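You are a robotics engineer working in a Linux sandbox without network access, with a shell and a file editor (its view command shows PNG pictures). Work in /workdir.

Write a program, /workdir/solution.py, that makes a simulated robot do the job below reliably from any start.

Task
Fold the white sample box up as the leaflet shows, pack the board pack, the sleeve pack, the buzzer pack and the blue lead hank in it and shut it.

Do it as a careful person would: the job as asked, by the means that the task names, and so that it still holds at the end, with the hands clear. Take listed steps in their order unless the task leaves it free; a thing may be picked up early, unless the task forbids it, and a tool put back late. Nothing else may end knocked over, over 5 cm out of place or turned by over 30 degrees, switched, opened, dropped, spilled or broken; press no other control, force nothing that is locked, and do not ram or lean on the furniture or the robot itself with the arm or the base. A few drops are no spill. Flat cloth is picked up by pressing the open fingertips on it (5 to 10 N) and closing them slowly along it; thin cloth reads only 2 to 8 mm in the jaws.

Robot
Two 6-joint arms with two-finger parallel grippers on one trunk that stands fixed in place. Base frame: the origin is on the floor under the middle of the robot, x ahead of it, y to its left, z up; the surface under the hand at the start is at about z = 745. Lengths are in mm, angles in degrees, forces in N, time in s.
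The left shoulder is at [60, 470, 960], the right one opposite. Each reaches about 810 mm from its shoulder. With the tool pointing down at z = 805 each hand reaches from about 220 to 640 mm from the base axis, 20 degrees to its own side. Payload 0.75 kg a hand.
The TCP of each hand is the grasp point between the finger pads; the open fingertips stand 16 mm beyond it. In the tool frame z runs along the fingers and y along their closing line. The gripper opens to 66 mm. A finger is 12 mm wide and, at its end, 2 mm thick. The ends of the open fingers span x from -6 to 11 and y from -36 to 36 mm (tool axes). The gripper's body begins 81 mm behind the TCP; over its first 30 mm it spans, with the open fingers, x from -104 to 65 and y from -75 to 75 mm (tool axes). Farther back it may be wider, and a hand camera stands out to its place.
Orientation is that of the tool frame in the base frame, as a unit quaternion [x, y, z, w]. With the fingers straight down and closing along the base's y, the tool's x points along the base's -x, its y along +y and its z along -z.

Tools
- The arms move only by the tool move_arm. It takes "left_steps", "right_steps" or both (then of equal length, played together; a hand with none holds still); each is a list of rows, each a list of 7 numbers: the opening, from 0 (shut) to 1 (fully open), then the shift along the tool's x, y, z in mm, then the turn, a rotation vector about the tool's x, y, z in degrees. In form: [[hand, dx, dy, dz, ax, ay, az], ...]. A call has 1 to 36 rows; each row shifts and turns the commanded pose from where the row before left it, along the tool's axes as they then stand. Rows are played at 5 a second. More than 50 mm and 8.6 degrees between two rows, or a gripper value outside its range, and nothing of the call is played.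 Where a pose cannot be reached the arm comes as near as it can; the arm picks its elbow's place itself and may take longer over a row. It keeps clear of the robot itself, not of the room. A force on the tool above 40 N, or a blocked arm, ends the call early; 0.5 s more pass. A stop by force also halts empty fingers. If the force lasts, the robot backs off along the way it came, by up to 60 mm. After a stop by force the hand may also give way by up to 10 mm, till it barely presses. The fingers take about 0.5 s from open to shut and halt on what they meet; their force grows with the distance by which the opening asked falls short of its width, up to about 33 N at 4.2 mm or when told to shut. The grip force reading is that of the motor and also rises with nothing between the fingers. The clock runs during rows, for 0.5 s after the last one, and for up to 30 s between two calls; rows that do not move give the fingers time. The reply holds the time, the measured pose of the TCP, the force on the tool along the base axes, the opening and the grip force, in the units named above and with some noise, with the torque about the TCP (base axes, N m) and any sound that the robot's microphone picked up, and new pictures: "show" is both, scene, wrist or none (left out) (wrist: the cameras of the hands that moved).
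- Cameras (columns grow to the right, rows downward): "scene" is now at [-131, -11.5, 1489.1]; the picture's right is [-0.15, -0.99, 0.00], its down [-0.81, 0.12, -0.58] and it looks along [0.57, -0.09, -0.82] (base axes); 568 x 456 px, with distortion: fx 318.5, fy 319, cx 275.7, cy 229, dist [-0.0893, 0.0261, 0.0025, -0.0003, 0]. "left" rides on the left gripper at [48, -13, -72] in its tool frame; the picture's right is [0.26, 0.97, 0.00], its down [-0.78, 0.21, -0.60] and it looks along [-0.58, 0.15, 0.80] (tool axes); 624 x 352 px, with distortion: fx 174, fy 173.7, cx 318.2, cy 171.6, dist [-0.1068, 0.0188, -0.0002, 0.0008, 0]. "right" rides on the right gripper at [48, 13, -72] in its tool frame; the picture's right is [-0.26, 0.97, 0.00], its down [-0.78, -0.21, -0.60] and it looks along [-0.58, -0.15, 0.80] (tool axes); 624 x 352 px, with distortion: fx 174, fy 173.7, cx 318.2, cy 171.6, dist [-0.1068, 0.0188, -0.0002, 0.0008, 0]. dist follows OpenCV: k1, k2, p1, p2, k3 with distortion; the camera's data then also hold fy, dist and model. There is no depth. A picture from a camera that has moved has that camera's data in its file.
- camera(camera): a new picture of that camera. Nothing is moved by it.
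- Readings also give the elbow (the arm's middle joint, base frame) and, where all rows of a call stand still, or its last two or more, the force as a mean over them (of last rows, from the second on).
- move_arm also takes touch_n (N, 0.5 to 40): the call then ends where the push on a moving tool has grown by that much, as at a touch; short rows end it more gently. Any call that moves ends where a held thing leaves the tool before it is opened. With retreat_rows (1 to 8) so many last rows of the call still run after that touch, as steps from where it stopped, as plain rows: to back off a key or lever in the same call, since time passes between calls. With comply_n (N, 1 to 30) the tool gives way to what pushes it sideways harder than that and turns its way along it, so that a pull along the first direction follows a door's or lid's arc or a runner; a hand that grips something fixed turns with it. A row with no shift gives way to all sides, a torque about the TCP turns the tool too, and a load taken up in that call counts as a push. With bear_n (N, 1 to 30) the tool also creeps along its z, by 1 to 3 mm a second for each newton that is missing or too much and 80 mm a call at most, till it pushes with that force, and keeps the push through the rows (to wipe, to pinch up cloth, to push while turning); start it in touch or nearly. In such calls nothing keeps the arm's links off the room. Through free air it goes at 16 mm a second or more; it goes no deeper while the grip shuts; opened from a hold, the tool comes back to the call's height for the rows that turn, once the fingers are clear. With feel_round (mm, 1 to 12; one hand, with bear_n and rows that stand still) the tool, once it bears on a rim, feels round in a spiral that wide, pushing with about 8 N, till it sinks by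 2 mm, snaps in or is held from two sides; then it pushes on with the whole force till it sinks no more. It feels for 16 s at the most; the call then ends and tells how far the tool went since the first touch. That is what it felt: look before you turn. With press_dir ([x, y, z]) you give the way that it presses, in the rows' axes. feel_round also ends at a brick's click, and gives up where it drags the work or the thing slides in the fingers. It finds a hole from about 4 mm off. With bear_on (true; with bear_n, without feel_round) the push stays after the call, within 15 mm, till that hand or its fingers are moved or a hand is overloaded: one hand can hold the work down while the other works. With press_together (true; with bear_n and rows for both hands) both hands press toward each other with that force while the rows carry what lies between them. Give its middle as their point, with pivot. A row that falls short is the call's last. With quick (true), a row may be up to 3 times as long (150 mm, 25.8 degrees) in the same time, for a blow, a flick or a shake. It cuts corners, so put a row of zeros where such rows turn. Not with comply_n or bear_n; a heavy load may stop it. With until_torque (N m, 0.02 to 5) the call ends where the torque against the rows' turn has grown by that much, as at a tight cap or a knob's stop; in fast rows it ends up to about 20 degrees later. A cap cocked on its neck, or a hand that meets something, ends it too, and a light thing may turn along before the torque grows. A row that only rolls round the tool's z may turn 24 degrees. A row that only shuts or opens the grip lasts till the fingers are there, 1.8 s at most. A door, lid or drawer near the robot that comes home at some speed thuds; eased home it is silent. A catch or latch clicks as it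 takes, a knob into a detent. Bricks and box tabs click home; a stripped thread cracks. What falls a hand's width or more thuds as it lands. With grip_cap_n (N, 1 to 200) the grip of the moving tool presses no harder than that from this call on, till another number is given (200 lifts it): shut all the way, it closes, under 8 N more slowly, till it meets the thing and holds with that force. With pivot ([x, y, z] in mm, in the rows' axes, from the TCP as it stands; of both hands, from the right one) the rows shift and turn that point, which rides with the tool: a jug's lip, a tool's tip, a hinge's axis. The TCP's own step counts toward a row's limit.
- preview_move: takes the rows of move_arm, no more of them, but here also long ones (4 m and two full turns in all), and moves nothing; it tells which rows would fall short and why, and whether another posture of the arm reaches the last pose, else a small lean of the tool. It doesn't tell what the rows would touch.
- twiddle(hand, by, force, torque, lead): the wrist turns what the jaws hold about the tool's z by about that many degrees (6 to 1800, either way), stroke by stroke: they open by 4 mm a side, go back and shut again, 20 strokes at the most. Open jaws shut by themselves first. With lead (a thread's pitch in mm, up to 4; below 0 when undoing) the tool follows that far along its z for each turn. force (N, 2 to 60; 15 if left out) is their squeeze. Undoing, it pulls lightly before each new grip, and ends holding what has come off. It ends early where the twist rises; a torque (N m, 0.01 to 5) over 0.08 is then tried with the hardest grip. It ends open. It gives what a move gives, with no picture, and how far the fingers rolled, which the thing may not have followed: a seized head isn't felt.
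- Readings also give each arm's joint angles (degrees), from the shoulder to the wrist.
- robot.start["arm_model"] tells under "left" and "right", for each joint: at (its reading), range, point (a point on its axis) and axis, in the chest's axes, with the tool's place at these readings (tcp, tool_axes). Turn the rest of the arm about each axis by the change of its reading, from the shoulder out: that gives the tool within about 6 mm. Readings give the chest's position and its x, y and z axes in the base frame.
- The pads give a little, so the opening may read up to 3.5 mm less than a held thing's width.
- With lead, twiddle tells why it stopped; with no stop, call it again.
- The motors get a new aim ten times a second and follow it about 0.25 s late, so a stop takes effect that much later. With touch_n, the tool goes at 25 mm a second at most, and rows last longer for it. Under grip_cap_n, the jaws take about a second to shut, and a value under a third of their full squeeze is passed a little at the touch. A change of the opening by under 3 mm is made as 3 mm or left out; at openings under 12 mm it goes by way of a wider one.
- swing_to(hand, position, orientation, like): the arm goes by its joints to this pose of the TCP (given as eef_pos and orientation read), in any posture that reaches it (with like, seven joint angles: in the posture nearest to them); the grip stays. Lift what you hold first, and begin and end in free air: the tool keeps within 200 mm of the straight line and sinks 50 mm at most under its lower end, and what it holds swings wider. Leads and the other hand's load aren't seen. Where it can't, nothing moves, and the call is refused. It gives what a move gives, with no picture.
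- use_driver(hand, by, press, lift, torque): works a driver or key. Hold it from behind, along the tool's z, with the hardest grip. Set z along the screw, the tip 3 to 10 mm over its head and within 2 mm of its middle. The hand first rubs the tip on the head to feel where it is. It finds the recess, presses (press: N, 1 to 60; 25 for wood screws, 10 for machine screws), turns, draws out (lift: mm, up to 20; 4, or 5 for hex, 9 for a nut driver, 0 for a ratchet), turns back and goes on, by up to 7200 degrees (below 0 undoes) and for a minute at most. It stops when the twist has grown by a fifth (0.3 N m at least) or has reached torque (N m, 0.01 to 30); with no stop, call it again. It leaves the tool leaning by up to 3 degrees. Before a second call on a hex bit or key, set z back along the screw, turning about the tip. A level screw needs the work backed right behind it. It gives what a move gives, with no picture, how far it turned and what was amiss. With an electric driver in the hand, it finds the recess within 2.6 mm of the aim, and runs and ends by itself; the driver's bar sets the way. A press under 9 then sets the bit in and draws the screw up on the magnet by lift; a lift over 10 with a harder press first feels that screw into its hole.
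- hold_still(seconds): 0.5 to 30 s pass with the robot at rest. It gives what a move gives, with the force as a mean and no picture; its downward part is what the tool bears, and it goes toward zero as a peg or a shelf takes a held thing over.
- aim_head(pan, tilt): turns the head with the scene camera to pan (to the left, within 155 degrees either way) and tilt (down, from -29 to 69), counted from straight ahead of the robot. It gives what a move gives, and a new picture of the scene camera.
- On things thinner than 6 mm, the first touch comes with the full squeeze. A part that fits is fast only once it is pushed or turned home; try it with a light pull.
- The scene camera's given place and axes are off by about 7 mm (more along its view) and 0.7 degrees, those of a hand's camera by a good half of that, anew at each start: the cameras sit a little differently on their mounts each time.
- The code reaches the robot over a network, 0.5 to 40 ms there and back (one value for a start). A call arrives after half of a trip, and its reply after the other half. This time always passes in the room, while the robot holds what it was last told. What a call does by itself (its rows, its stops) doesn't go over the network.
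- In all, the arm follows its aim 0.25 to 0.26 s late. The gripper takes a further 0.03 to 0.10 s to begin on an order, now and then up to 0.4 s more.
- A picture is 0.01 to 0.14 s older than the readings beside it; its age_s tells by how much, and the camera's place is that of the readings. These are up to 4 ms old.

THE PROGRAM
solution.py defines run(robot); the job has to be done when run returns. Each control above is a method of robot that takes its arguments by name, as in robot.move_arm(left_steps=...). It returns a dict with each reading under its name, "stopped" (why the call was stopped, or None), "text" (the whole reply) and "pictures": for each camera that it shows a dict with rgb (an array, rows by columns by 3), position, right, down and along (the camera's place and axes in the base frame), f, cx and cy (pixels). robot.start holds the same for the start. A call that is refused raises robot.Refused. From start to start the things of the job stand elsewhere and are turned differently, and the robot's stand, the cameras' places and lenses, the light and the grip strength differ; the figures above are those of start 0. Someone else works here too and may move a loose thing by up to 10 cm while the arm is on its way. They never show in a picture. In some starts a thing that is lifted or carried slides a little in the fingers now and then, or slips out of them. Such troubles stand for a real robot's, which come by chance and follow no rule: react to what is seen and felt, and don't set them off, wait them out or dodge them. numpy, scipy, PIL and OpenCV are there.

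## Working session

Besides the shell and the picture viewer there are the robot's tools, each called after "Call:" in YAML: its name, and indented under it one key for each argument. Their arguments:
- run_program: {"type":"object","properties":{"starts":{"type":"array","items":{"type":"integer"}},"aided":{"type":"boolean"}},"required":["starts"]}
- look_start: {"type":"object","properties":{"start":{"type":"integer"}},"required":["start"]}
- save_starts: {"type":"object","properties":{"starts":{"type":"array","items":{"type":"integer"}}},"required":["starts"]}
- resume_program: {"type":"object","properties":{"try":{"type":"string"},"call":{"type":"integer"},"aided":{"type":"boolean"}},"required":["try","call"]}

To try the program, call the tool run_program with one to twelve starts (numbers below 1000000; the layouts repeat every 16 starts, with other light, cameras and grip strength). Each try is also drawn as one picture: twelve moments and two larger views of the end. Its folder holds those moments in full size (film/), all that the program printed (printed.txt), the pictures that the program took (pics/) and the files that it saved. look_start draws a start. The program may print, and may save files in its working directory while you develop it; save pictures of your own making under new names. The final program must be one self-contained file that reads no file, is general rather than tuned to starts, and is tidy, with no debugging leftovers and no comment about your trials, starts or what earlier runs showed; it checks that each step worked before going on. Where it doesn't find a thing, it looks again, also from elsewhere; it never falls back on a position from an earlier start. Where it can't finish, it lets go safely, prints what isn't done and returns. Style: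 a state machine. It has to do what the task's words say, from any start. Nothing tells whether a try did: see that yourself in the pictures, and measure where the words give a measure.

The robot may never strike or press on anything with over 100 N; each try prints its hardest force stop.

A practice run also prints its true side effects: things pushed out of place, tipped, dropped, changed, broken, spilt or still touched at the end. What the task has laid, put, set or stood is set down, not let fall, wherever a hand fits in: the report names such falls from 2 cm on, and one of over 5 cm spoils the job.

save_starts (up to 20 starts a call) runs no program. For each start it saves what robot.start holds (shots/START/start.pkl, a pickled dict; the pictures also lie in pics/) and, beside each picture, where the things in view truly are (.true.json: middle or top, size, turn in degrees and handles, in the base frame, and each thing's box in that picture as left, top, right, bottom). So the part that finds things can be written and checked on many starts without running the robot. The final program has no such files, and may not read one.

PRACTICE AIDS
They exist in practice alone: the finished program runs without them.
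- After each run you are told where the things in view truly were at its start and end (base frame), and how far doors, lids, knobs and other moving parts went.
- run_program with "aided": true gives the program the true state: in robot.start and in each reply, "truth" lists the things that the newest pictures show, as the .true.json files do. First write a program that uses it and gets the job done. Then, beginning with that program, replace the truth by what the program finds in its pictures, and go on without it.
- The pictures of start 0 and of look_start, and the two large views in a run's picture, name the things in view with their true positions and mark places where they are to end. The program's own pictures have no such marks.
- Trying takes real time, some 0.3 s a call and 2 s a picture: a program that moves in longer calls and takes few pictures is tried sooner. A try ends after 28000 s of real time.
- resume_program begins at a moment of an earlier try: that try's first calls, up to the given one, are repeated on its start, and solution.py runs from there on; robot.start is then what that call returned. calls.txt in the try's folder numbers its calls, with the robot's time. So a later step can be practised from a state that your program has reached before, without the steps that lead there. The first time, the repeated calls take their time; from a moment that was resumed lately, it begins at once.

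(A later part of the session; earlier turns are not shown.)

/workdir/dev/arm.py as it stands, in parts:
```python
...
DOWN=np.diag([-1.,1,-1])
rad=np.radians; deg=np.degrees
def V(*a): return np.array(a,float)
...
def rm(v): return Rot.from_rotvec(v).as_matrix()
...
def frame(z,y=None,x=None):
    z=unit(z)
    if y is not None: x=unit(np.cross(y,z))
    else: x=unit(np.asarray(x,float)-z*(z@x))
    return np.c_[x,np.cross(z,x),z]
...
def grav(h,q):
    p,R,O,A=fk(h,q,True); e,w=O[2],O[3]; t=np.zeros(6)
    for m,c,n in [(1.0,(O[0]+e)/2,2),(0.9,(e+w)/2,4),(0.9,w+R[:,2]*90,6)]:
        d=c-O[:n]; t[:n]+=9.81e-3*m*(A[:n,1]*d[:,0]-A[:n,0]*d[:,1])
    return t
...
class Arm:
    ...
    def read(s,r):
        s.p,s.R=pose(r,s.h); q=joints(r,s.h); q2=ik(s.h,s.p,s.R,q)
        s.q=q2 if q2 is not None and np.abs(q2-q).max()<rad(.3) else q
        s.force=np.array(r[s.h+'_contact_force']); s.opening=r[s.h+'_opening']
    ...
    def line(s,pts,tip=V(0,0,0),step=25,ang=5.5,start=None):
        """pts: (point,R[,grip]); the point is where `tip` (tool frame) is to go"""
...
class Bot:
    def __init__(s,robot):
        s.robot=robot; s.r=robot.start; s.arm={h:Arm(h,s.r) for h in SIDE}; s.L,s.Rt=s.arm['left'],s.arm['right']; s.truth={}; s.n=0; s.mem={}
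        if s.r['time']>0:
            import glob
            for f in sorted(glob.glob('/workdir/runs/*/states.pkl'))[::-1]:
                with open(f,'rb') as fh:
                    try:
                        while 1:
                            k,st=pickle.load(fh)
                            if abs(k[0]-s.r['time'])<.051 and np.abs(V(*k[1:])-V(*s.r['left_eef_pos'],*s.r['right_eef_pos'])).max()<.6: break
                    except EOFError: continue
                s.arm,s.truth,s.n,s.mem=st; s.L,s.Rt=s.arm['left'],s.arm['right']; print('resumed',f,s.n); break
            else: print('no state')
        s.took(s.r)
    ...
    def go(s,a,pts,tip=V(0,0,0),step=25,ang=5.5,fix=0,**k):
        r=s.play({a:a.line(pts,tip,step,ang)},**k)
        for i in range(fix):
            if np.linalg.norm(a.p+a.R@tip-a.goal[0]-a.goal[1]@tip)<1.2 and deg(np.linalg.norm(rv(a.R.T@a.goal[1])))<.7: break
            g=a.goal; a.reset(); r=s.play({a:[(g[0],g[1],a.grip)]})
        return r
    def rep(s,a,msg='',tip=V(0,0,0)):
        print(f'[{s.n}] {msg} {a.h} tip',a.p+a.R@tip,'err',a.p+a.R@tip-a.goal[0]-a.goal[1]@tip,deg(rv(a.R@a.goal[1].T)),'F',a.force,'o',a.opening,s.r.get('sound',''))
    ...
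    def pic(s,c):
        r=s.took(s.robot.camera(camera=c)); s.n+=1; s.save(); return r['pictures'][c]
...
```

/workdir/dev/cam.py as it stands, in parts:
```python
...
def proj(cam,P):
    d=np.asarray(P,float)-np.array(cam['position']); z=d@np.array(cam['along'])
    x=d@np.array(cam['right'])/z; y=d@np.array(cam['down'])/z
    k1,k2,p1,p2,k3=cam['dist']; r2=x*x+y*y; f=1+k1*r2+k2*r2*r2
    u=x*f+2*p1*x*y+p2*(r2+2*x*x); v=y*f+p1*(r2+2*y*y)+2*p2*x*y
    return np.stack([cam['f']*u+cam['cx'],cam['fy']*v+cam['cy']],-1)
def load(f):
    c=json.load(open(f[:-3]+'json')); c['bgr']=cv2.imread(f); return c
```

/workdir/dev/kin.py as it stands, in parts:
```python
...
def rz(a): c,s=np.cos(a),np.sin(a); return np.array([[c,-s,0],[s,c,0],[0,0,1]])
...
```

Call:
run_program:
  starts: [9,14]
  aided: true

```text
start 9: the program crashed; ended at 151 s after 44 calls; force stops 0; side effects: none; picture: runs/010_start9/film.png
truly, at the start (base frame, mm): white sample box middle [397.0, 111.0, 746.0], turned 10.0 degrees; board pack middle [413.0, -224.0, 755.0], turned -66.0 degrees; white sample box inside top [397.0, 112.0, 748.0], turned 10.0 degrees; sleeve pack middle [294.0, -170.0, 754.0], turned -55.0 degrees; buzzer pack middle [607.0, -235.0, 754.0], turned 80.0 degrees; blue lead hank middle [438.0, -137.0, 755.0], turned 149.0 degrees; white sample box left side middle [287.0, 90.0, 746.0], turned to -0.0 degrees (shut 90.0, open 0.0); white sample box left front ear middle [306.0, -13.0, 746.0], turned to -0.0 degrees (shut 90.0, open 0.0); white sample box left back ear middle [268.0, 193.0, 746.0], turned to 0.0 degrees (shut 90.0, open 0.0); white sample box front wall middle [416.0, 8.0, 746.0], turned to -0.0 degrees (shut 90.0, open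 0.0); white sample box wall top middle [421.0, -21.0, 746.0], turned to -0.0 degrees (shut 90.0, open 0.0); white sample box inner wall middle [426.0, -49.0, 746.0], turned to -0.0 degrees (shut 90.0, open 0.0); white sample box back wall middle [378.0, 214.0, 746.0], turned to -0.0 degrees (shut 90.0, open 0.0); white sample box right side middle [507.0, 131.0, 746.0], turned to -0.0 degrees (shut 90.0, open 0.0); white sample box left lid wing middle [260.0, 296.0, 746.0], turned to 0.0 degrees (shut 90.0, open 0.0); white sample box right front ear middle [526.0, 28.0, 746.0], turned to -0.0 degrees (shut 90.0, open 0.0)
truly, at the end (base frame, mm): white sample box middle [397.0, 111.0, 746.0], turned 10.0 degrees; board pack middle [413.0, -224.0, 755.0], turned -66.0 degrees; white sample box inside top [397.0, 112.0, 748.0], turned 10.0 degrees; sleeve pack middle [294.0, -170.0, 754.0], turned -55.0 degrees; buzzer pack middle [607.0, -235.0, 754.0], turned 80.0 degrees; blue lead hank middle [438.0, -137.0, 755.0], turned 149.0 degrees; white sample box lid flap middle [343.0, 405.0, 746.0], turned to 0.0 degrees (shut 90.0, open 0.0); white sample box lid middle [360.0, 312.0, 746.0], turned to 0.0 degrees (shut 90.0, open 0.0); white sample box left lid wing middle [260.0, 296.0, 746.0], turned to 0.0 degrees (shut 90.0, open 0.0); white sample box right lid wing middle [460.0, 333.0, 746.0], turned to 0.0 degrees (shut 90.0, open 0.0); white sample box back wall middle [378.0, 214.0, 746.0], turned to -0.0 degrees (shut 90.0, open 0.0); white sample box left back ear middle [268.0, 193.0, 746.0], turned to 0.0 degrees (shut 90.0, open 0.0)
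truly, parts that move: white sample box left side turns from 90 (shut) to 0 (open) degrees: -0 at the start, -0 to -0 on the way, -0 at the end; white sample box left front ear turns from 90 (shut) to 0 (open) degrees: -0 at the start, -0 to -0 on the way, -0 at the end; white sample box left back ear turns from 90 (shut) to 0 (open) degrees: 0 at the start, 0 to 0 on the way, 0 at the end; white sample box front wall turns from 90 (shut) to 0 (open) degrees: -0 at the start, -0 to -0 on the way, -0 at the end; white sample box wall top turns from 90 (shut) to 0 (open) degrees: -0 at the start, -0 to -0 on the way, -0 at the end; white sample box inner wall turns from 90 (shut) to 0 (open) degrees: -0 at the start, -0 to -0 on the way, -0 at the end; white sample box back wall turns from 90 (shut) to 0 (open) degrees: -0 at the start, -0 to -0 on the way, -0 at the end; white sample box right side turns from 90 (shut) to 0 (open) degrees: -0 at the start, -0 to -0 on the way, -0 at the end
0 
[26]  left tip [437.8 172.3 890.9] err [-1.5  0.6 -2.4] [-0.1  0.3 -0.2] F [ 10.7 -10.8  -1.8] o 65.9 
[27]  left tip [295.3  -9.2 838.6] err [-0.4  1.1 -2.1] [ 0.3  0.2 -0.1] F [-3.7 12.6  1.9] o 0.0 
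[29]  right tip [398.6 -18.  909.6] err [-0.3  0.8 -4.6] [-0.5  0.2 -0.1] F [ -7.6 -13.8   0.5] o 65.9 
[30]  right tip [318.1  42.6 886.7] err [-1.1  0.1 -4.8] [-0.4  0.2 -0.1] F [ -6.4 -13.6  -0.8] o 0.0 
[31]  right tip [408.8  -4.1 894.5] err [-1.1 -0.7 -5.2] [-0.3  0.5 -0.1] F [-22.6 -18.5  -1. ] o 33.2 
[32]  right tip [301.  -50.2 893.8] err [-1.5 -1.6 -3.9] [-0.4  0.4 -0. ] F [ 8.4 11.6 -4.9] o 64.3 
[33]  right tip [365.8 -65.2 888.5] err [-0.5 -2.3 -3.5] [-0.4  0.2 -0.2] F [-13.4 -11.2  -0.2] o 0.0 
[34]  right tip [332.5  88.8 847.4] err [-0.7 -0.2 -5.1] [-0.5  0.6 -0.1] F [ -7.5 -16.1   2.3] o 33.2 
[35]  right tip [331.6  24.8 872.7] err [-0.4 -0.8 -5.8] [-0.8  0.4  0. ] F [ 8.6 16.7 -5.4] o 65.9 
[36]  right tip [270.6  96.7 910.6] err [ 0.1  0.5 -3.9] [-0.4  0.1  0.2] F [ -4.7 -21.   -1.7] o 0.0 
[37]  right tip [372.4  -0.6 880.1] err [-1.5 -0.2 -3.8] [-0.3  0.3 -0.2] F [-10.5 -18.5  -0.8] o 33.2 
[38]  right tip [321.3  52.4 813.7] err [-2.4 -1.3 -7.1] [-0.4  0.3 -0. ] F [ 7.2 13.8 -6.6] o 65.9 
[39]  right tip [354.9 -84.2 928.3] err [-0.8 -1.1 -4.9] [-0.5  0.4 -0.2] F [ 7.8 13.3 -2.1] o 0.0 
[40]  right tip [334.4  52.4 865.2] err [ 0.6 -0.3 -5.4] [-0.4 -0.  -0.1] F [-15.3 -19.1   0. ] o 32.9 
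[41]  right tip [390.1 -37.8 821.6] err [-1.6 -1.6 -4.8] [-0.5  0.3  0.2] F [-2.5 -1.5  4. ] o 63.8 
[42]  right tip [299.4  50.4 841.2] err [-1.4 -0.2 -4.5] [-0.2 -0.   0. ] F [ -5.2 -22.4   1.6] o 0.0 
Traceback (most recent call last):
  File "solution.py", line 27, in run
    B.go(R,[(V(300,-480,1080),DOWN)]); B.pic('scene'); log.append(('scene',B.r,None))
                                       ~~~~~^^^^^^^^^
  File "/workdir/dev/arm.py", line 113, in pic
    r=s.took(s.robot.camera(camera=c)); s.n+=1; s.save(); return r['pictures'][c]
                                                ~~~~~~^^
  File "/workdir/dev/arm.py", line 77, in save
    with open('states.pkl','ab') as fh: pickle.dump(((s.r['time'],*s.L.p,*s.Rt.p),(s.arm,s.truth,s.n,s.mem)),fh)
                                                      ~~~^^^^^^^^
KeyError: 'time'

start 14: the program crashed; ended at 153 s after 44 calls; force stops 0; side effects: none; picture: runs/010_start14/film.png
truly, at the start (base frame, mm): white sample box middle [407.0, 213.0, 746.0], turned 19.0 degrees; board pack middle [346.0, -65.0, 755.0], turned 40.0 degrees; white sample box inside top [407.0, 214.0, 748.0], turned 19.0 degrees; sleeve pack middle [315.0, -219.0, 754.0], turned 60.0 degrees; buzzer pack middle [470.0, -30.0, 754.0], turned -132.0 degrees; blue lead hank middle [409.0, -229.0, 755.0], turned -105.0 degrees; white sample box left side middle [301.0, 176.0, 746.0], turned to -0.0 degrees (shut 90.0, open 0.0); white sample box left front ear middle [336.0, 77.0, 746.0], turned to -0.0 degrees (shut 90.0, open 0.0); white sample box front wall middle [441.0, 114.0, 746.0], turned to -0.0 degrees (shut 90.0, open 0.0); white sample box wall top middle [451.0, 86.0, 746.0], turned to -0.0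 degrees (shut 90.0, open 0.0); white sample box left back ear middle [268.0, 275.0, 746.0], turned to 0.0 degrees (shut 90.0, open 0.0); white sample box inner wall middle [460.0, 59.0, 746.0], turned to -0.0 degrees (shut 90.0, open 0.0); white sample box back wall middle [374.0, 312.0, 746.0], turned to -0.0 degrees (shut 90.0, open 0.0); white sample box right side middle [514.0, 249.0, 746.0], turned to -0.0 degrees (shut 90.0, open 0.0); white sample box right front ear middle [547.0, 150.0, 746.0], turned to -0.0 degrees (shut 90.0, open 0.0); white sample box left lid wing middle [244.0, 376.0, 746.0], turned to 0.0 degrees (shut 90.0, open 0.0)
truly, at the end (base frame, mm): white sample box middle [407.0, 213.0, 746.0], turned 19.0 degrees; board pack middle [346.0, -65.0, 755.0], turned 40.0 degrees; white sample box inside top [407.0, 214.0, 748.0], turned 19.0 degrees; sleeve pack middle [315.0, -219.0, 754.0], turned 60.0 degrees; buzzer pack middle [470.0, -30.0, 754.0], turned -132.0 degrees; blue lead hank middle [409.0, -229.0, 755.0], turned -105.0 degrees; white sample box lid flap middle [311.0, 496.0, 746.0], turned to 0.0 degrees (shut 90.0, open 0.0); white sample box lid middle [341.0, 406.0, 746.0], turned to 0.0 degrees (shut 90.0, open 0.0); white sample box left lid wing middle [244.0, 376.0, 746.0], turned to 0.0 degrees (shut 90.0, open 0.0); white sample box right lid wing middle [436.0, 442.0, 746.0], turned to 0.0 degrees (shut 90.0, open 0.0); white sample box back wall middle [374.0, 312.0, 746.0], turned to -0.0 degrees (shut 90.0, open 0.0); white sample box left back ear middle [268.0, 275.0, 746.0], turned to 0.0 degrees (shut 90.0, open 0.0); white sample box right back ear middle [480.0, 348.0, 746.0], turned to 0.0 degrees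 (shut 90.0, open 0.0)
truly, parts that move: white sample box left side turns from 90 (shut) to 0 (open) degrees: -0 at the start, -0 to -0 on the way, -0 at the end; white sample box left front ear turns from 90 (shut) to 0 (open) degrees: -0 at the start, -0 to -0 on the way, -0 at the end; white sample box front wall turns from 90 (shut) to 0 (open) degrees: -0 at the start, -0 to -0 on the way, -0 at the end; white sample box wall top turns from 90 (shut) to 0 (open) degrees: -0 at the start, -0 to -0 on the way, -0 at the end; white sample box left back ear turns from 90 (shut) to 0 (open) degrees: 0 at the start, 0 to 0 on the way, 0 at the end; white sample box inner wall turns from 90 (shut) to 0 (open) degrees: -0 at the start, -0 to -0 on the way, -0 at the end; white sample box back wall turns from 90 (shut) to 0 (open) degrees: -0 at the start, -0 to -0 on the way, -0 at the end; white sample box right side turns from 90 (shut) to 0 (open) degrees: -0 at the start, -0 to -0 on the way, -0 at the end
.3   3.2] o 33.3 
[26]  left tip [424.1 197.7 863.5] err [-0.7  0.4 -2.9] [0.2 0.3 0.2] F [-8.6  3.4  1.9] o 66.0 
[27]  left tip [511.  216.8 813.7] err [-2.   1.4 -3.7] [0.1 0.3 0. ] F [-15.7   5.5   2.3] o 0.0 
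[29]  right tip [320.1  66.4 907. ] err [-2.1 -2.6 -5.3] [-0.5  0.1 -0.2] F [-10.1 -17.5  -0.9] o 66.0 
[30]  right tip [420.7  94.6 908.3] err [ 0.4 -1.8 -5.9] [-0.4  0.6  0.1] F [-14.8 -30.4  -3.1] o 0.0 
[31]  right tip [325.   40.2 893.5] err [ 0.7 -1.3 -4.2] [-0.4  0.  -0.2] F [10.9 18.7 -1.9] o 33.4 
[32]  right tip [393.6  26.6 886.9] err [-0.8 -2.5 -5.1] [-0.3  0.2 -0.2] F [-20.3 -22.2  -3.2] o 66.0 
[33]  right tip [346.9 118.7 869.1] err [-2.1 -2.  -9.4] [-0.7  0.4 -0.2] F [ 5.7 12.1  0.2] o 0.0 
[34]  right tip [335.1 142.4 813.3] err [-1.5 -1.9 -7.5] [-0.7  0.3 -0.2] F [-12.7 -32.3   0.5] o 33.4 
[35]  right tip [384.2  27.9 929.4] err [-0.2 -1.3 -3.8] [-0.6  0.1  0.1] F [10.4 20.5 -0.7] o 66.0 
[36]  right tip [311.  107.3 970. ] err [ 0.5 -0.4 -4.9] [-0.5  0.1 -0. ] F [ -5.1 -19.   -1.3] o 0.0 
[37]  right tip [383.4 113.9 863.8] err [ 0.  -3.1 -5.5] [-0.6  0.5 -0.1] F [-13.5 -29.4  -0.3] o 33.2 
[38]  right tip [288.8 164.2 885.5] err [-0.3 -1.3 -6.9] [-0.6  0.  -0. ] F [ 4.9 15.1 -4.1] o 64.2 
[39]  right tip [371.6  20.  954.9] err [ 0.4 -0.1 -3.1] [-0.5  0.2  0. ] F [10.4 19.9  0.5] o 0.0 
[40]  right tip [330.3  26.  871.1] err [-0.8 -0.7 -4. ] [-0.2  0.1 -0.2] F [1.4 3.8 6.5] o 34.0 
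[41]  right tip [289.   99.2 895.4] err [-1.4 -1.5 -5.1] [-0.7  0.2  0. ] F [ -8.5 -30.7  -3.9] o 64.0 
[42]  right tip [341.7 120.8 867.8] err [ 0.2 -2.  -4.9] [-0.4  0.4 -0.2] F [15.2 32.3 -0.4] o 0.0 
Traceback (most recent call last):
  File "solution.py", line 27, in run
    B.go(R,[(V(300,-480,1080),DOWN)]); B.pic('scene'); log.append(('scene',B.r,None))
                                       ~~~~~^^^^^^^^^
  File "/workdir/dev/arm.py", line 113, in pic
    r=s.took(s.robot.camera(camera=c)); s.n+=1; s.save(); return r['pictures'][c]
                                                ~~~~~~^^
  File "/workdir/dev/arm.py", line 77, in save
    with open('states.pkl','ab') as fh: pickle.dump(((s.r['time'],*s.L.p,*s.Rt.p),(s.arm,s.truth,s.n,s.mem)),fh)
                                                      ~~~^^^^^^^^
KeyError: 'time'
```

```bash
cd /workdir; python3 - <<'E'
s=open('dev/arm.py').read()
s=s.replace("        s.r=r\n","        s.r=r\n        if 'time' in r: s.t=r['time']\n").replace("((s.r['time'],*s.L.p","((s.t,*s.L.p")
open('dev/arm.py','w').write(s)
E
cat > dev/calib.py <<'E'
import sys,pickle,glob,json; sys.path.insert(0,'/workdir/dev'); sys.path.insert(0,'/workdir')
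from arm import *; from cam import *; from mont import mont
from scipy.ndimage import map_coordinates as mc
def states(d):
    out=[]
    with open(d+'/states.pkl','rb') as f:
        try:
            while 1: out.append(pickle.load(f))
        except EOFError: pass
    return out
def boxpose(s):
    G={'right side':(112.2,0),'left side':(-112.2,0),'back wall':(0,104.7),'front wall':(0,-104.7),'wall top':(0,-133.6),'inner wall':(0,-162.2),'':(0,0),'lid':(0,204.5),'right back ear':(112.1,104.7),'right front ear':(112.1,-104.7),'left back ear':(-112.1,104.7),'left front ear':(-112.1,-104.7)}
    T={}
    for c in ['scene','left','right']:
        for t in json.load(open(f'/workdir/shots/{s}/pics/000_{c}.true.json'))['things']: T[t['name'].replace('white sample box','').strip()]=t
    A=np.array([G[k] for k in G if k in T]); Bq=np.array([T[k]['centre'][:2] for k in G if k in T])
    a=(A-A.mean(0))@[1,1j]; b=(Bq-Bq.mean(0))@[1,1j]; y=np.angle((b*a.conj()).sum())
    return np.r_[Bq.mean(0)-rz(y)[:2,:2]@A.mean(0),745],rz(y)
def sample(poly,step=5):
    P=[];T=[]
    for a,b in zip(poly,np.roll(poly,-1,0)):
        l=np.linalg.norm(b-a)
        if l<6: continue
        n=max(1,int(l/step))
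        for k in range(n): P.append(a+(b-a)*(k+.5)/n); T.append((b-a)/l)
    return np.array(P),np.array(T)
def moved(c,x):
    R=rm(x[3:]); d=dict(c); d['position']=np.array(c['position'])+x[:3]
    for k in ('right','down','along'): d[k]=R@np.array(c[k])
    return d
def fit(c,P,N,rs=(30,30,20,20,10,10,5,5,3,3,3)):
    im=cv2.GaussianBlur(c['bgr'].astype('f4'),(0,0),.8); H,W=im.shape[:2]
    w=im.reshape(-1,3); w=np.median(w[w[:,0]>np.percentile(w[:,0],97)],0); im=im/w
    white=im[...,0]; brown=(im[...,2]-im[...,0])/(im[...,2]+im[...,0]+.05)
    x=np.zeros(6)
    for r in rs:
        cc=moved(c,x); uv=proj(cc,P); n=proj(cc,P+N*.5)-uv; t=proj(cc,P+np.cross([0,0,1],N)*.5)-uv
        m=np.c_[t[:,1],-t[:,0]]; m/=np.linalg.norm(m,axis=1)[:,None]; m*=np.sign((m*n).sum(1))[:,None]
        d=P-cc['position']; ok=(d@cc['along']>.4*np.linalg.norm(d,axis=1))&(uv[:,0]>4)&(uv[:,0]<W-5)&(uv[:,1]>4)&(uv[:,1]<H-5)
        s=np.arange(-r-3,r+3.01,.5); S=uv[:,None]+s[None,:,None]*m[:,None]
        a=mc(white,[S[...,1],S[...,0]],order=1,mode='nearest'); b=mc(brown,[S[...,1],S[...,0]],order=1,mode='nearest')
        g=(a[:,4:-8]-a[:,8:-4])*(b[:,12:]>.13)*(a[:,:-12]>.55)*(np.abs(b[:,:-12])<.1); k=g.argmax(1); i=np.arange(len(P)); ok&=g[i,k]>.15
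        g0=a[:,4:-8]-a[:,8:-4]; k=k.clip(1,g.shape[1]-2); sub=.5*(g0[i,k-1]-g0[i,k+1])/(g0[i,k-1]-2*g0[i,k]+g0[i,k+1]-1e-9)
        e=s[k+6]+.5*sub.clip(-1,1)
        J=np.stack([((proj(moved(c,x+dx),P)-uv)*m).sum(1)/dx.sum() for dx in np.diag([.1]*3+[1e-3]*3)],1)
        dx=np.zeros(6); pr=np.diag(1/V(10,10,10,.07,.07,.07)**2)
        for it in range(4):
            res=e-J@dx; sg=max(.4,r/5); wt=ok/(1+(res/sg)**2)**(1+(r<6))/sg**2/4
            A=J.T@(J*wt[:,None])+pr; dx=np.linalg.solve(A,J.T@(wt*e)-pr@x)
        x=x+dx
    res=e-J@dx
    return x,int((ok&(abs(res)<1)).sum()),int(ok.sum()),np.linalg.inv(A)
def rect(c,o,M,sc=2.):
    Y,X=np.meshgrid(np.arange(340,-210,-1/sc),np.arange(155,-155,-1/sc))
    P=o+np.dstack([X,Y,X*0+3])@M.T; uv=proj(c,P).astype('f4'); d=P-c['position']; dist=np.linalg.norm(d,axis=2)
    im=cv2.remap(c['bgr'],uv[...,0],uv[...,1],cv2.INTER_CUBIC)
    ok=(d@np.array(c['along'])>.5*dist)&(uv[...,0]>2)&(uv[...,0]<620)&(uv[...,1]>2)&(uv[...,1]<350)
    return im,ok,dist,-d[...,2]/dist,uv
E
cat > dev/t1.py <<'E'
from calib import *
half=np.array([(82,-187.5),(82,-137),(86.5,-130),(87,-133),(125,-133),(138,-120),(138,120),(125,133),(87,133),(82,133),(121,180),(121,250),(105,279),(82,279),(70,318)],float)
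poly=np.r_[half,half[::-1]*[-1,1]]
P,T=sample(poly); N=np.c_[T[:,1],-T[:,0],0*T[:,0]]
acc=0;ws=0
for s in (9,14):
    o,M=boxpose(s)
    for f in sorted(glob.glob(f'/workdir/runs/010_start{s}/pics/*t.png'))[2:]:
        c=load(f); x,n,m,C=fit(c,o+np.c_[P,0*P[:,0]+3]@M.T,N@M.T); 
        if n<60: continue
        im,ok,dist,cs,uv=rect(moved(c,x),o,M)
        ok&=cv2.erode((im[...,2]>.33*np.percentile(im[...,2],95)).astype('u1'),np.ones((9,9)))>0
        w=ok*(cs/dist*150)**4; acc=acc+im*w[...,None]/np.percentile(im[ok][:,1],90)*220; ws=ws+w
im=(acc/(ws[...,None]+1e-9)).clip(0,255).astype('u1')
cv2.imwrite('/workdir/v/tmpl.png',im)
im=cv2.resize(im,None,fx=1.5,fy=1.5,interpolation=cv2.INTER_CUBIC)
for y in range(-200,340,20): cv2.line(im,((340-y)*3,0),((340-y)*3,8),(0,255,0)); cv2.putText(im,str(y),((340-y)*3,20),0,.35,(0,255,0))
for x in range(-140,150,20): cv2.line(im,(0,(155-x)*3),(8,(155-x)*3),(0,255,0)); cv2.putText(im,str(x),(10,(155-x)*3+4),0,.35,(0,255,0))
cv2.imwrite('/workdir/v/a.png',im)
E
cd dev; time python3 t1.py
```

```text
real	0m13.733s
user	0m13.657s
sys	0m0.726s
```

View /workdir/v/a.png

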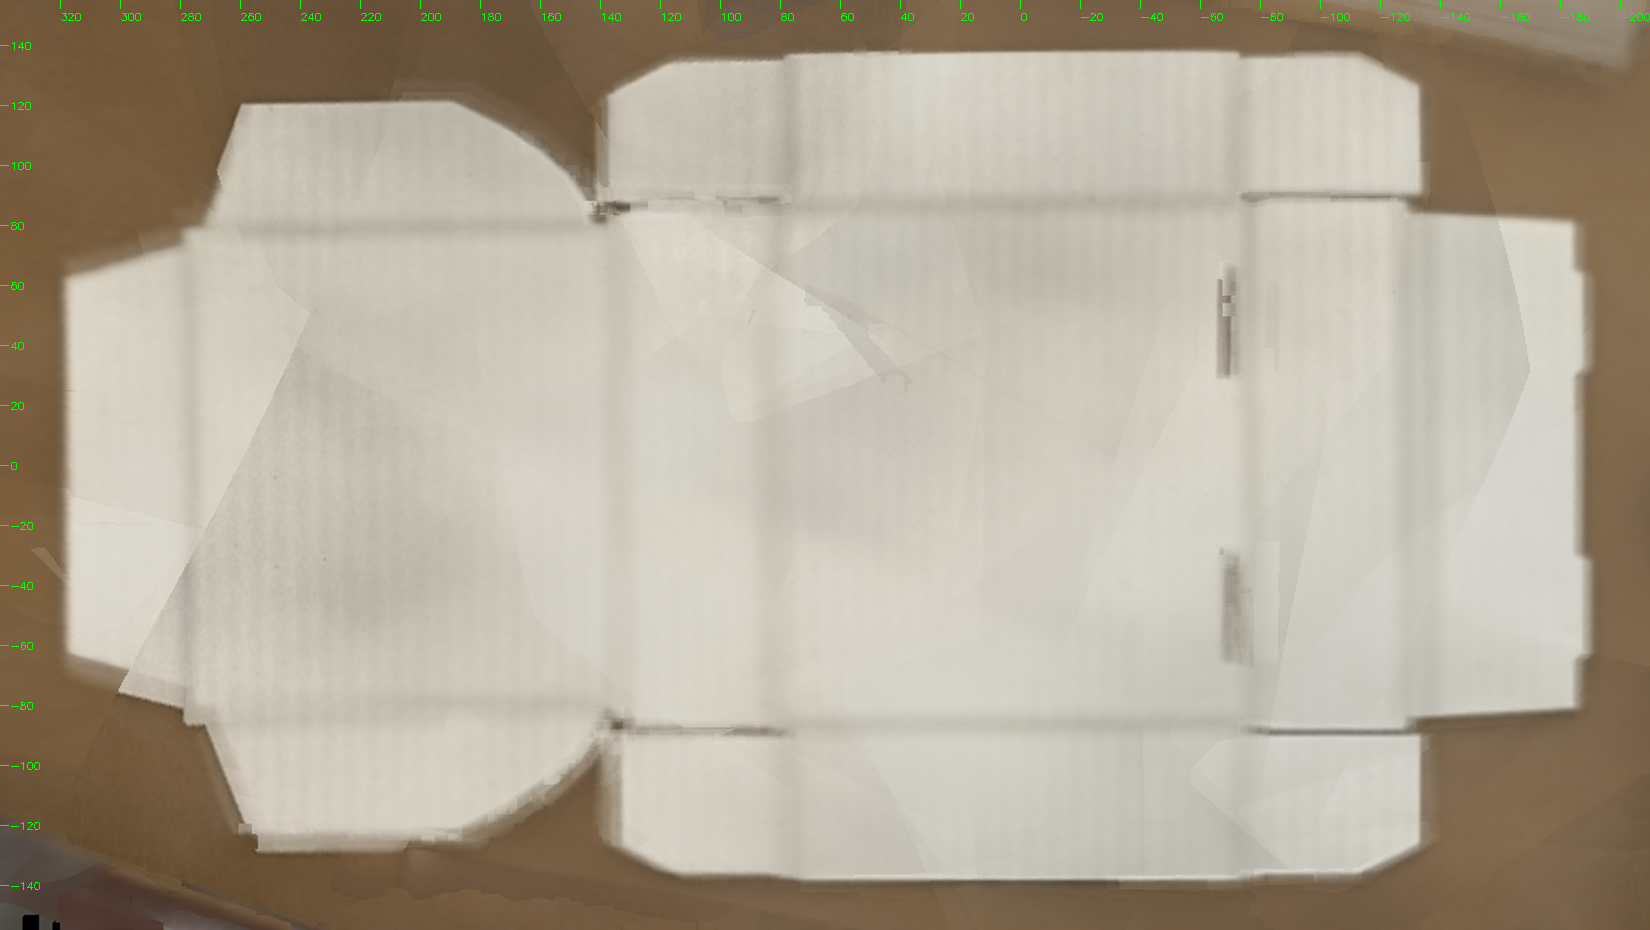

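```bash
cd /workdir/dev; cat > t2.py <<'E'
from calib import *
half=np.array([(30,-187.5),(31,-190.5),(64,-190.5),(65,-187.5),(81.5,-187.5),(84,-131),(90,-131),(90,-134),(126,-134),(136,-114),(136,-76),(138,-76),(138,76),(136,76),(136,114),(126,134),(90,134),(85,134),(84,137),(96,148),(109,165),(121,188),(121,258),(82,273),(82,279),(78,279),(63,318)],float)
poly=np.r_[half,half[::-1]*[-1,1]]
P,T=sample(poly,4); N=np.c_[T[:,1],-T[:,0],0*T[:,0]]
acc=0;ws=0; out=[]
for s in (9,14):
    o,M=boxpose(s); ST=states(f'/workdir/runs/010_start{s}')
    for f in sorted(glob.glob(f'/workdir/runs/010_start{s}/pics/*t.png'))[2:]:
        c=load(f); PP=o+np.c_[P,0*P[:,0]+3]@M.T; NN=N@M.T
        best=None
        for r0 in ((30,30,20,20),(15,15)):
            r=fit(c,PP,NN,r0+(10,10,5,5,3,3,3))
            if best is None or r[1]>best[1]: best=r
        x,n,m,C=best; h='left' if 'left' in f else 'right'
        a=min((st[1][0][h] for st in ST),key=lambda a:np.linalg.norm(a.p+a.R@V(48,-13*SIDE[h],-72)-c['position']))
        out.append((s,h,f,x,n,m,C,a.q,a.lean,a.p,a.R,a.opening))
        if n<80 or n<.8*m: continue
        im,ok,dist,cs,uv=rect(moved(c,x),o,M)
        ok&=cv2.erode((im[...,2]>.33*np.percentile(im[...,2],95)).astype('u1'),np.ones((9,9)))>0
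        w=ok*(cs/dist*150)**3; acc=acc+im*w[...,None]/np.percentile(im[ok][:,1],90)*220; ws=ws+w
pickle.dump(out,open('views.pkl','wb'))
acc=acc+acc[::-1]; ws=ws+ws[::-1]
im=(acc/(ws[...,None]+1e-9)).clip(0,255).astype('u1')[:311]
im=cv2.resize(im,None,fx=1.5,fy=1.5,interpolation=cv2.INTER_CUBIC)
for x,y in half: cv2.circle(im,(int((340-y)*3+.7),int((155-x)*3+.7)),1,(0,0,255),-1)
for y in range(-200,340,20): cv2.line(im,((340-y)*3,0),((340-y)*3,8),(0,255,0)); cv2.putText(im,str(y),((340-y)*3,20),0,.35,(0,255,0))
for x in range(-140,150,20): cv2.line(im,(0,(155-x)*3),(8,(155-x)*3),(0,255,0)); cv2.putText(im,str(x),(10,(155-x)*3+4),0,.35,(0,255,0))
cv2.imwrite('/workdir/v/a.png',im)
for o in out[:40]: print(o[0],o[1],o[2][-12:-9],o[3][:3],deg(o[10].T@o[3][3:]),o[4],o[5],np.sqrt(np.diag(o[6]))[:3].max().round(1))
E
time python3 t2.py
```

```text
9 left 002 [ 1.2 16.8 -4. ] [-0.2 -3.   0.7] 151 197 1.6
9 left 003 [-1.3  2.8 -8.5] [-0.2 -1.9  1.1] 129 145 2.4
9 left 005 [ 4.4 13.3 -2.2] [ 0.6 -1.4  0.8] 168 208 2.7
9 left 006 [4.2 5.9 0.7] [ 0.8 -1.6  0.1] 164 193 2.4
9 left 007 [7.2 0.8 0.6] [-1.2 -1.8 -0.9] 173 218 1.3
9 left 009 [ 4.6 13.  -5.2] [-1.2 -1.3 -1.6] 104 115 2.3
9 left 010 [3.7 1.3 2. ] [-1.5 -1.2 -0.1] 218 250 1.6
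9 left 012 [-3.1  2.5 -2.4] [-0.6  1.  -0.1] 134 140 1.5
9 left 013 [ 2.6 12.8  1.5] [ 0.6 -1.9 -0.4] 130 147 3.0
9 left 015 [ 3.  -4.1 -2.9] [-2.4 -1.3  0. ] 154 179 1.8
9 left 016 [ 6.2  8.6 -3.2] [-1.4 -1.3 -0.4] 103 115 4.2
9 left 018 [ 2.8 -4.3  1.1] [0.  2.1 0.1] 143 153 3.1
9 left 019 [-4.1 11.  -4. ] [-0.4 -0.7 -0.1] 116 155 2.0
9 left 021 [-4.1  4.8 -4.7] [0.7 0.3 0.1] 91 106 4.5
9 left 023 [ 1.4 -1.5  0.4] [ 1.4  1.6 -0.7] 125 129 2.5
9 left 024 [ 5.1 12.3 -4.7] [-1.3 -1.4 -1.2] 114 139 2.5
9 left 026 [-3.3 -1.8  1.4] [0.1 2.1 0.2] 91 95 2.5
9 left 027 [-4.7  3.  -4.7] [0.3 0.6 0.5] 208 221 2.1
9 left 029 [-3.3 -4.3  0.6] [0.7 1.4 0.7] 124 133 2.5
9 left 030 [ 5.1  4.6 -0.5] [-0.3  1.5  0.8] 90 91 2.4
9 left 032 [ 0.4 -4.5  0.1] [-1.6  1.3  0.3] 124 138 1.8
9 left 033 [ 3.3 -1.9 -0.7] [0.1 1.8 0.6] 122 122 1.8
9 left 035 [ 3.1 -0.3 -1.3] [0.9 1.6 0.6] 104 120 2.4
9 left 036 [ 3.4  9.2 -1.5] [-0.9  0.5  0.9] 109 114 2.8
9 left 038 [-1.6  2.8  0.3] [-1.8 -0.8 -0.5] 76 98 6.5
9 left 039 [6.5 0.9 2.7] [-0.2 -1.1  0.7] 167 230 1.0
9 right 42_ [ 0.9 14.1 -5.1] [ 2.  -0.8 -2. ] 153 178 1.7
9 right 44_ [ 4.2  9.3 -7.1] [ 2.  -1.1 -1.2] 143 187 1.1
9 right 45_ [-6.  14.  -7.4] [2.3 2.1 0.2] 179 182 1.4
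9 right 46_ [ 3.5  7.  -2. ] [ 1.  -1.5 -0.6] 146 149 2.9
9 right 48_ [ -3.3   6.2 -14.4] [ 1.5 -3.1 -1.6] 118 133 2.1
9 right 49_ [-2.8 12.7 -4.9] [ 1.4  0.6 -2.1] 138 151 2.3
9 right 51_ [ 2.9  7.5 -7.7] [ 1.5 -1.1 -1.8] 181 241 1.0
9 right 52_ [ 0.7 -1.2 -5.7] [-1.2  0.1 -1.5] 117 130 4.4
9 right 54_ [10.1  5.  -3.6] [ 0.9 -1.  -0.1] 79 88 3.7
9 right 55_ [  0.7   0.  -10.9] [-0.7 -1.3 -2. ] 122 153 1.7
9 right 57_ [ 1.8 11.2 -3.9] [ 1.2 -0.4 -1.9] 127 150 2.2
9 right 58_ [ 2.7  8.1 -2.6] [0.2 2.  0.8] 145 165 4.7
9 right 60_ [  1.6   4.5 -14.9] [ 1.5 -1.7  1.6] 95 101 1.5
9 right 61_ [ 0.7  0.  -5.8] [-2.4 -0.7 -1.1] 98 100 2.5
real	0m15.580s
user	0m15.450s
sys	0m0.767s
```

View /workdir/v/a.png

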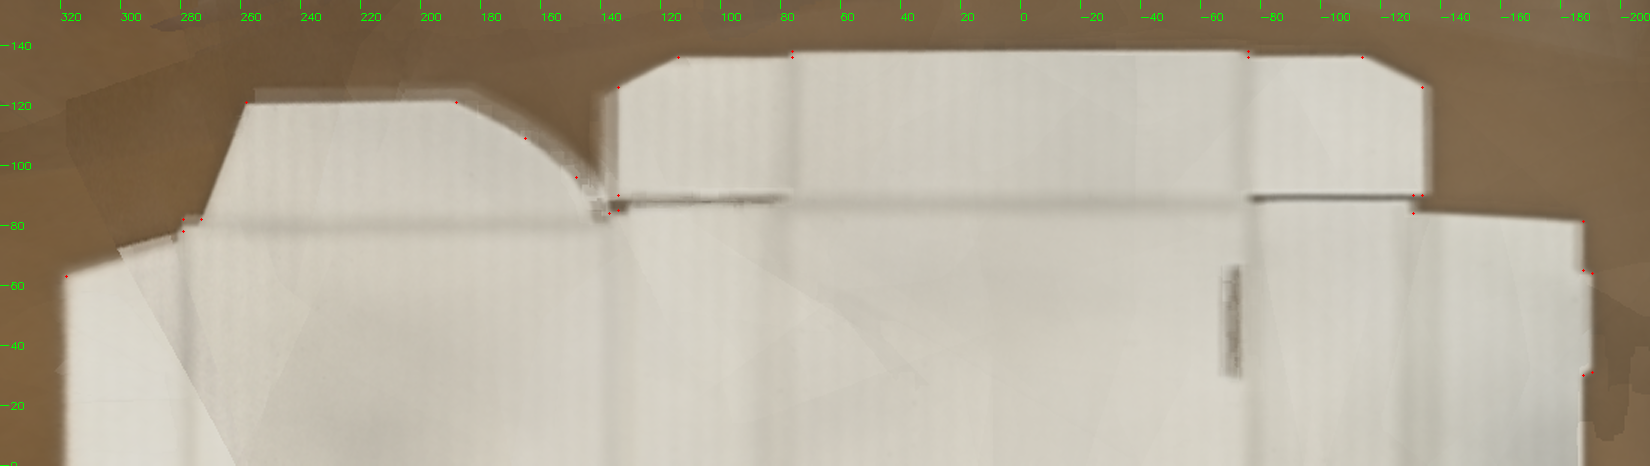

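```bash
cd /workdir/dev; cat > t3.py <<'E'
from calib import *
from scipy.optimize import minimize
np.set_printoptions(precision=2)
out=pickle.load(open('views.pkl','rb'))
pr=np.diag(1/V(10,10,10,.07,.07,.07)**2)
groups={}
for s,h,f,x,n,m,C,q,lean,p,R,op in out:
    if n<80 or n<.72*m: continue
    I=np.linalg.inv(C)-pr; I=I+1e-4*pr; Cd=np.linalg.inv(I); y=Cd@np.linalg.inv(C)@x
    pp,RR,O,A=fk(h,q,True); cp=p+R@V(48,-13*SIDE[h],-72); J=np.vstack([np.cross(A,cp-O).T,A.T]); g=grav(h,q)
    # gravity moment of the hand about the wrist, tool axes
    gt=R.T@V(0,0,-1)
    Jt=np.vstack([np.cross(R.T,cp-(p-R[:,2]*110)).T,R])
    Jw=np.vstack([np.cross(np.eye(3),cp-O[0]).T,np.eye(3)])
    F=dict(off=J,flex=J*g,sgn=J*np.tanh(g/.03),lean=J*lean,mp=np.vstack([R,0*R]),mr=np.vstack([0*R,R]),bp=np.vstack([np.eye(3),0*R]),br=Jw,hand=Jt[:,:2]*gt[[1,0]],sin=J*np.sin(q),cos=J*np.cos(q),s2=J*np.sin(2*q),c2=J*np.cos(2*q),gain=J*q)
    groups.setdefault((s,h),[]).append((y,Cd,F,J))
def solve(sig,noise,verbose=False):
    tot=0
    for k,G in groups.items():
        Fm=np.vstack([np.hstack([g[2][n]*sig[n] for n in sig]) for g in G]); y=np.concatenate([g[0] for g in G])
        from scipy.linalg import block_diag
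        Cn=block_diag(*[g[1]*noise[0]**2+(g[3]*rad(noise[1:])**2)@g[3].T for g in G]); K=Cn+Fm@Fm.T
        a=np.linalg.solve(K,y); tot+=.5*y@a+.5*np.linalg.slogdet(K)[1]
        if verbose:
            w=Fm.T@a; i=0; print(k,len(G))
            for n in sig:
                m=G[0][2][n].shape[1]; v=w[i:i+m]*sig[n]; i+=m; print('   ',n,v if n in('mp','bp') else deg(v))
    return tot
base=dict(off=.02,mp=3.,mr=.006,bp=.5)
def opt(names,v=False):
    d=dict(base); d.update({n:.005 for n in names}); ks=list(d)
    f=lambda z:solve(dict(zip(ks,np.exp(z[:len(ks)]))),np.exp(z[len(ks):]))
    o=minimize(f,np.log([*d.values(),1,*[.2]*6]),method='L-BFGS-B',options=dict(maxiter=25))
    z=np.exp(o.x); print(names,round(o.fun,1),{k:round(float(a if k in('mp','bp') else deg(a)),2) for k,a in zip(ks,z)},z[len(ks):])
    if v: solve(dict(zip(ks,z)),z[len(ks):],True)
for n in ([],['flex'],['sgn'],['lean'],['hand'],['sin','cos'],['gain']): opt(n)
opt(['flex','sgn','lean','hand','gain'],True)
E
time OMP_NUM_THREADS=1 python3 t3.py
```

```text
[] -632.1 {'off': 1.59, 'mp': 3.29, 'mr': 0.15, 'bp': 2.52} [3.29 0.01 0.   0.01 0.01 0.03 0.31]
['flex'] -634.0 {'off': 1.58, 'mp': 3.29, 'mr': 0.17, 'bp': 2.47, 'flex': 0.03} [3.24 0.01 0.   0.01 0.02 0.04 0.31]
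['sgn'] -632.4 {'off': 1.58, 'mp': 3.24, 'mr': 0.14, 'bp': 2.77, 'sgn': 0.04} [3.23 0.02 0.01 0.01 0.02 0.04 0.31]
['lean'] -632.1 {'off': 1.6, 'mp': 3.29, 'mr': 0.15, 'bp': 2.57, 'lean': 0.0} [3.28 0.01 0.   0.   0.01 0.04 0.31]
['hand'] -632.1 {'off': 1.61, 'mp': 3.34, 'mr': 0.14, 'bp': 2.46, 'hand': 0.01} [3.29 0.   0.   0.   0.01 0.03 0.31]
['sin', 'cos'] -637.9 {'off': 1.56, 'mp': 3.37, 'mr': 0.15, 'bp': 2.51, 'sin': 0.11, 'cos': 0.16} [3.16 0.01 0.   0.   0.01 0.05 0.27]
['gain'] -636.7 {'off': 1.58, 'mp': 3.32, 'mr': 0.15, 'bp': 2.48, 'gain': 0.1} [3.21 0.01 0.   0.01 0.02 0.04 0.28]
['flex', 'sgn', 'lean', 'hand', 'gain'] -637.5 {'off': 1.59, 'mp': 3.27, 'mr': 0.14, 'bp': 2.55, 'flex': 0.01, 'sgn': 0.05, 'lean': 0.0, 'hand': 0.03, 'gain': 0.11} [3.2  0.01 0.   0.   0.03 0.03 0.27]
(9, 'left') 25
    off [ 0.51 -0.44  0.1  -1.84  0.95  1.02]
    mp [-4.17 -1.26  2.72]
    mr [ 0.07 -0.09 -0.  ]
    bp [ 2.29  2.72 -1.27]
    flex [ 0. -0. -0. -0. -0. -0.]
    sgn [ 0.   -0.    0.   -0.04 -0.05 -0.  ]
    lean [-0.  0. -0.  0. -0.  0.]
    hand [-0. -0.]
    gain [ 0.15 -0.05  0.14  0.04 -0.04 -0.09]
(9, 'right') 13
    off [ 0.67  0.26  0.37 -2.34 -0.91  0.6 ]
    mp [-5.83 -1.09  5.1 ]
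    mr [0.18 0.   0.  ]
    bp [0.02 2.99 0.87]
    flex [ 0.  0.  0. -0.  0.  0.]
    sgn [ 0.    0.    0.   -0.01  0.    0.  ]
    lean [-0.  0.  0.  0.  0.  0.]
    hand [0. 0.]
    gain [-0.03  0.03 -0.06  0.03 -0.    0.  ]
(14, 'left') 24
    off [ 0.93 -0.13 -0.49 -3.02  0.15  1.5 ]
    mp [2.97 2.74 0.95]
    mr [ 0.15 -0.12 -0.02]
    bp [-4.5   1.19 -1.31]
    flex [ 0.  0. -0.  0.  0. -0.]
    sgn [ 0.   -0.   -0.   -0.05 -0.04 -0.  ]
    lean [-0.  0. -0.  0. -0.  0.]
    hand [ 0. -0.]
    gain [ 0.05  0.05  0.01 -0.   -0.1  -0.1 ]
(14, 'right') 14
    off [ 1.4   0.3  -0.21 -5.02 -0.19  2.43]
    mp [ 0.65 -1.47 -3.69]
    mr [-0.07  0.15  0.02]
    bp [-0.03  2.83  1.09]
    flex [ 0. -0.  0.  0.  0. -0.]
    sgn [ 0.    0.   -0.    0.01 -0.   -0.  ]
    lean [-0. -0.  0.  0. -0.  0.]
    hand [0. 0.]
    gain [ 0.07 -0.02  0.04 -0.02 -0.02 -0.02]
real	0m8.793s
user	0m8.367s
sys	0m0.360s
```

```bash
cd /workdir
cat > solution.py <<'E'
import sys; sys.path.insert(0,'/workdir/dev')
from arm import *
def run(robot):
    B=Bot(robot); L,R=B.L,B.Rt; log=[]
    B.go(L,[(V(380,200,900),DOWN,1)])
    RR=frame(V(0,1,-.25),x=V(0,0,1))
    RR=frame(V(.3,1,-.3),x=V(0,0,-1))
    B.go(R,[(V(330,-100,1000),RR,1),(V(345,-10,990),RR,1)],fix=1); B.rep(R)
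    for a,g in ((0,1),(-45,1),(-90,1),(-90,0),(90,0),(180-45,1)):
        B.go(L,[(V(390,130,880),rz(rad(a)/2)@DOWN,g),(V(390,130,880),rz(rad(a))@DOWN,g)],fix=1); B.rep(L); c=B.pic('right'); log.append((c,L.p,L.R,L.opening))
    pickle.dump(log,open('log.pkl','wb'))
E
```

```text
(no output)
```

Call:
run_program:
  starts: [9]

```text
start 9: the program ran to its end; ended at 35 s after 21 calls; force stops 0; side effects: none; picture: runs/011_start9/film.png
truly, at the start (base frame, mm): white sample box middle [397.0, 111.0, 746.0], turned 10.0 degrees; board pack middle [413.0, -224.0, 755.0], turned -66.0 degrees; white sample box inside top [397.0, 112.0, 748.0], turned 10.0 degrees; sleeve pack middle [294.0, -170.0, 754.0], turned -55.0 degrees; buzzer pack middle [607.0, -235.0, 754.0], turned 80.0 degrees; blue lead hank middle [438.0, -137.0, 755.0], turned 149.0 degrees; white sample box left side middle [287.0, 90.0, 746.0], turned to -0.0 degrees (shut 90.0, open 0.0); white sample box left front ear middle [306.0, -13.0, 746.0], turned to -0.0 degrees (shut 90.0, open 0.0); white sample box left back ear middle [268.0, 193.0, 746.0], turned to 0.0 degrees (shut 90.0, open 0.0); white sample box front wall middle [416.0, 8.0, 746.0], turned to -0.0 degrees (shut 90.0, open 0.0); white sample box wall top middle [421.0, -21.0, 746.0], turned to -0.0 degrees (shut 90.0, open 0.0); white sample box inner wall middle [426.0, -49.0, 746.0], turned to -0.0 degrees (shut 90.0, open 0.0); white sample box back wall middle [378.0, 214.0, 746.0], turned to -0.0 degrees (shut 90.0, open 0.0); white sample box right side middle [507.0, 131.0, 746.0], turned to -0.0 degrees (shut 90.0, open 0.0); white sample box left lid wing middle [260.0, 296.0, 746.0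], turned to 0.0 degrees (shut 90.0, open 0.0); white sample box right front ear middle [526.0, 28.0, 746.0], turned to -0.0 degrees (shut 90.0, open 0.0)
truly, at the end (base frame, mm): white sample box middle [397.0, 111.0, 746.0], turned 10.0 degrees; board pack middle [413.0, -224.0, 755.0], turned -66.0 degrees; white sample box inside top [397.0, 112.0, 748.0], turned 10.0 degrees; sleeve pack middle [294.0, -170.0, 754.0], turned -55.0 degrees; buzzer pack middle [607.0, -235.0, 754.0], turned 80.0 degrees; blue lead hank middle [438.0, -137.0, 755.0], turned 149.0 degrees; white sample box back wall middle [378.0, 214.0, 746.0], turned to -0.0 degrees (shut 90.0, open 0.0); white sample box right side middle [507.0, 131.0, 746.0], turned to -0.0 degrees (shut 90.0, open 0.0); white sample box left side middle [287.0, 90.0, 746.0], turned to -0.0 degrees (shut 90.0, open 0.0); white sample box front wall middle [416.0, 8.0, 746.0], turned to -0.0 degrees (shut 90.0, open 0.0); white sample box right back ear middle [488.0, 234.0, 746.0], turned to 0.0 degrees (shut 90.0, open 0.0); white sample box left back ear middle [268.0, 193.0, 746.0], turned to 0.0 degrees (shut 90.0, open 0.0); white sample box wall top middle [421.0, -21.0, 746.0], turned to -0.0 degrees (shut 90.0, open 0.0); white sample box right front ear middle [526.0, 28.0, 746.0], turned to -0.0 degrees (shut 90.0, open 0.0); white sample box left front ear middle [306.0, -13.0, 746.0], turned to -0.0 degrees (shut 90.0, open 0.0); white sample box inner wall middle [426.0, -49.0, 746.0], turned to -0.0 degrees (shut 90.0, open 0.0)
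truly, parts that move: white sample box left side turns from 90 (shut) to 0 (open) degrees: -0 at the start, -0 to -0 on the way, -0 at the end; white sample box left front ear turns from 90 (shut) to 0 (open) degrees: -0 at the start, -0 to -0 on the way, -0 at the end; white sample box left back ear turns from 90 (shut) to 0 (open) degrees: 0 at the start, 0 to 0 on the way, 0 at the end; white sample box front wall turns from 90 (shut) to 0 (open) degrees: -0 at the start, -0 to -0 on the way, -0 at the end; white sample box wall top turns from 90 (shut) to 0 (open) degrees: -0 at the start, -0 to -0 on the way, -0 at the end; white sample box inner wall turns from 90 (shut) to 0 (open) degrees: -0 at the start, -0 to -0 on the way, -0 at the end; white sample box back wall turns from 90 (shut) to 0 (open) degrees: -0 at the start, -0 to -0 on the way, -0 at the end; white sample box right side turns from 90 (shut) to 0 (open) degrees: -0 at the start, -0 to -0 on the way, -0 at the end
[3]  right tip [344.8  -8.9 990. ] err [-0.2  1.1  0. ] [ 0.4 -0.   0.1] F [ 0.  -0.2 -3.6] o 65.9 
[5]  left tip [391.  128.6 880.8] err [ 1.  -1.4  0.8] [-0.1  0.  -0.1] F [ 4.8 -5.  -5.3] o 65.9 
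[8]  left tip [390.9 131.3 878.3] err [ 0.9  1.3 -1.7] [ 0.   0.  -0.2] F [ 8.5 -9.6 -3.1] o 65.9 
[11]  left tip [390.8 127.8 882.3] err [ 0.8 -2.2  2.3] [-0.3 -0.3  0.2] F [-3.5  3.9 -2.1] o 65.9 
[14]  left tip [389.6 133.2 877.9] err [-0.4  3.2 -2.1] [ 0.4  0.2 -0.2] F [ 1.1 -1.5  4.4] o 0.0 
[17]  left tip [389.6 126.8 881.9] err [-0.4 -3.2  1.9] [-0.3 -0.3  0.3] F [ 1.3 -0.5 -7.4] o 0.0 
  REACH left  row 18 (row 18: joint 6 at its end (1 is at the shoulder); short by 1.0 mm and 5.0 degrees)
  REACH left  row 1 (row 1: joint 6 at its end (1 is at the shoulder); short by 30.0 mm and 7.0 degrees)
[20]  left tip [393.4 124.7 886.7] err [ 3.4 -5.3  6.7] [-1.4 -0.9 -5.3] F [ 4.6 -4.5 -2.9] o 65.9
```

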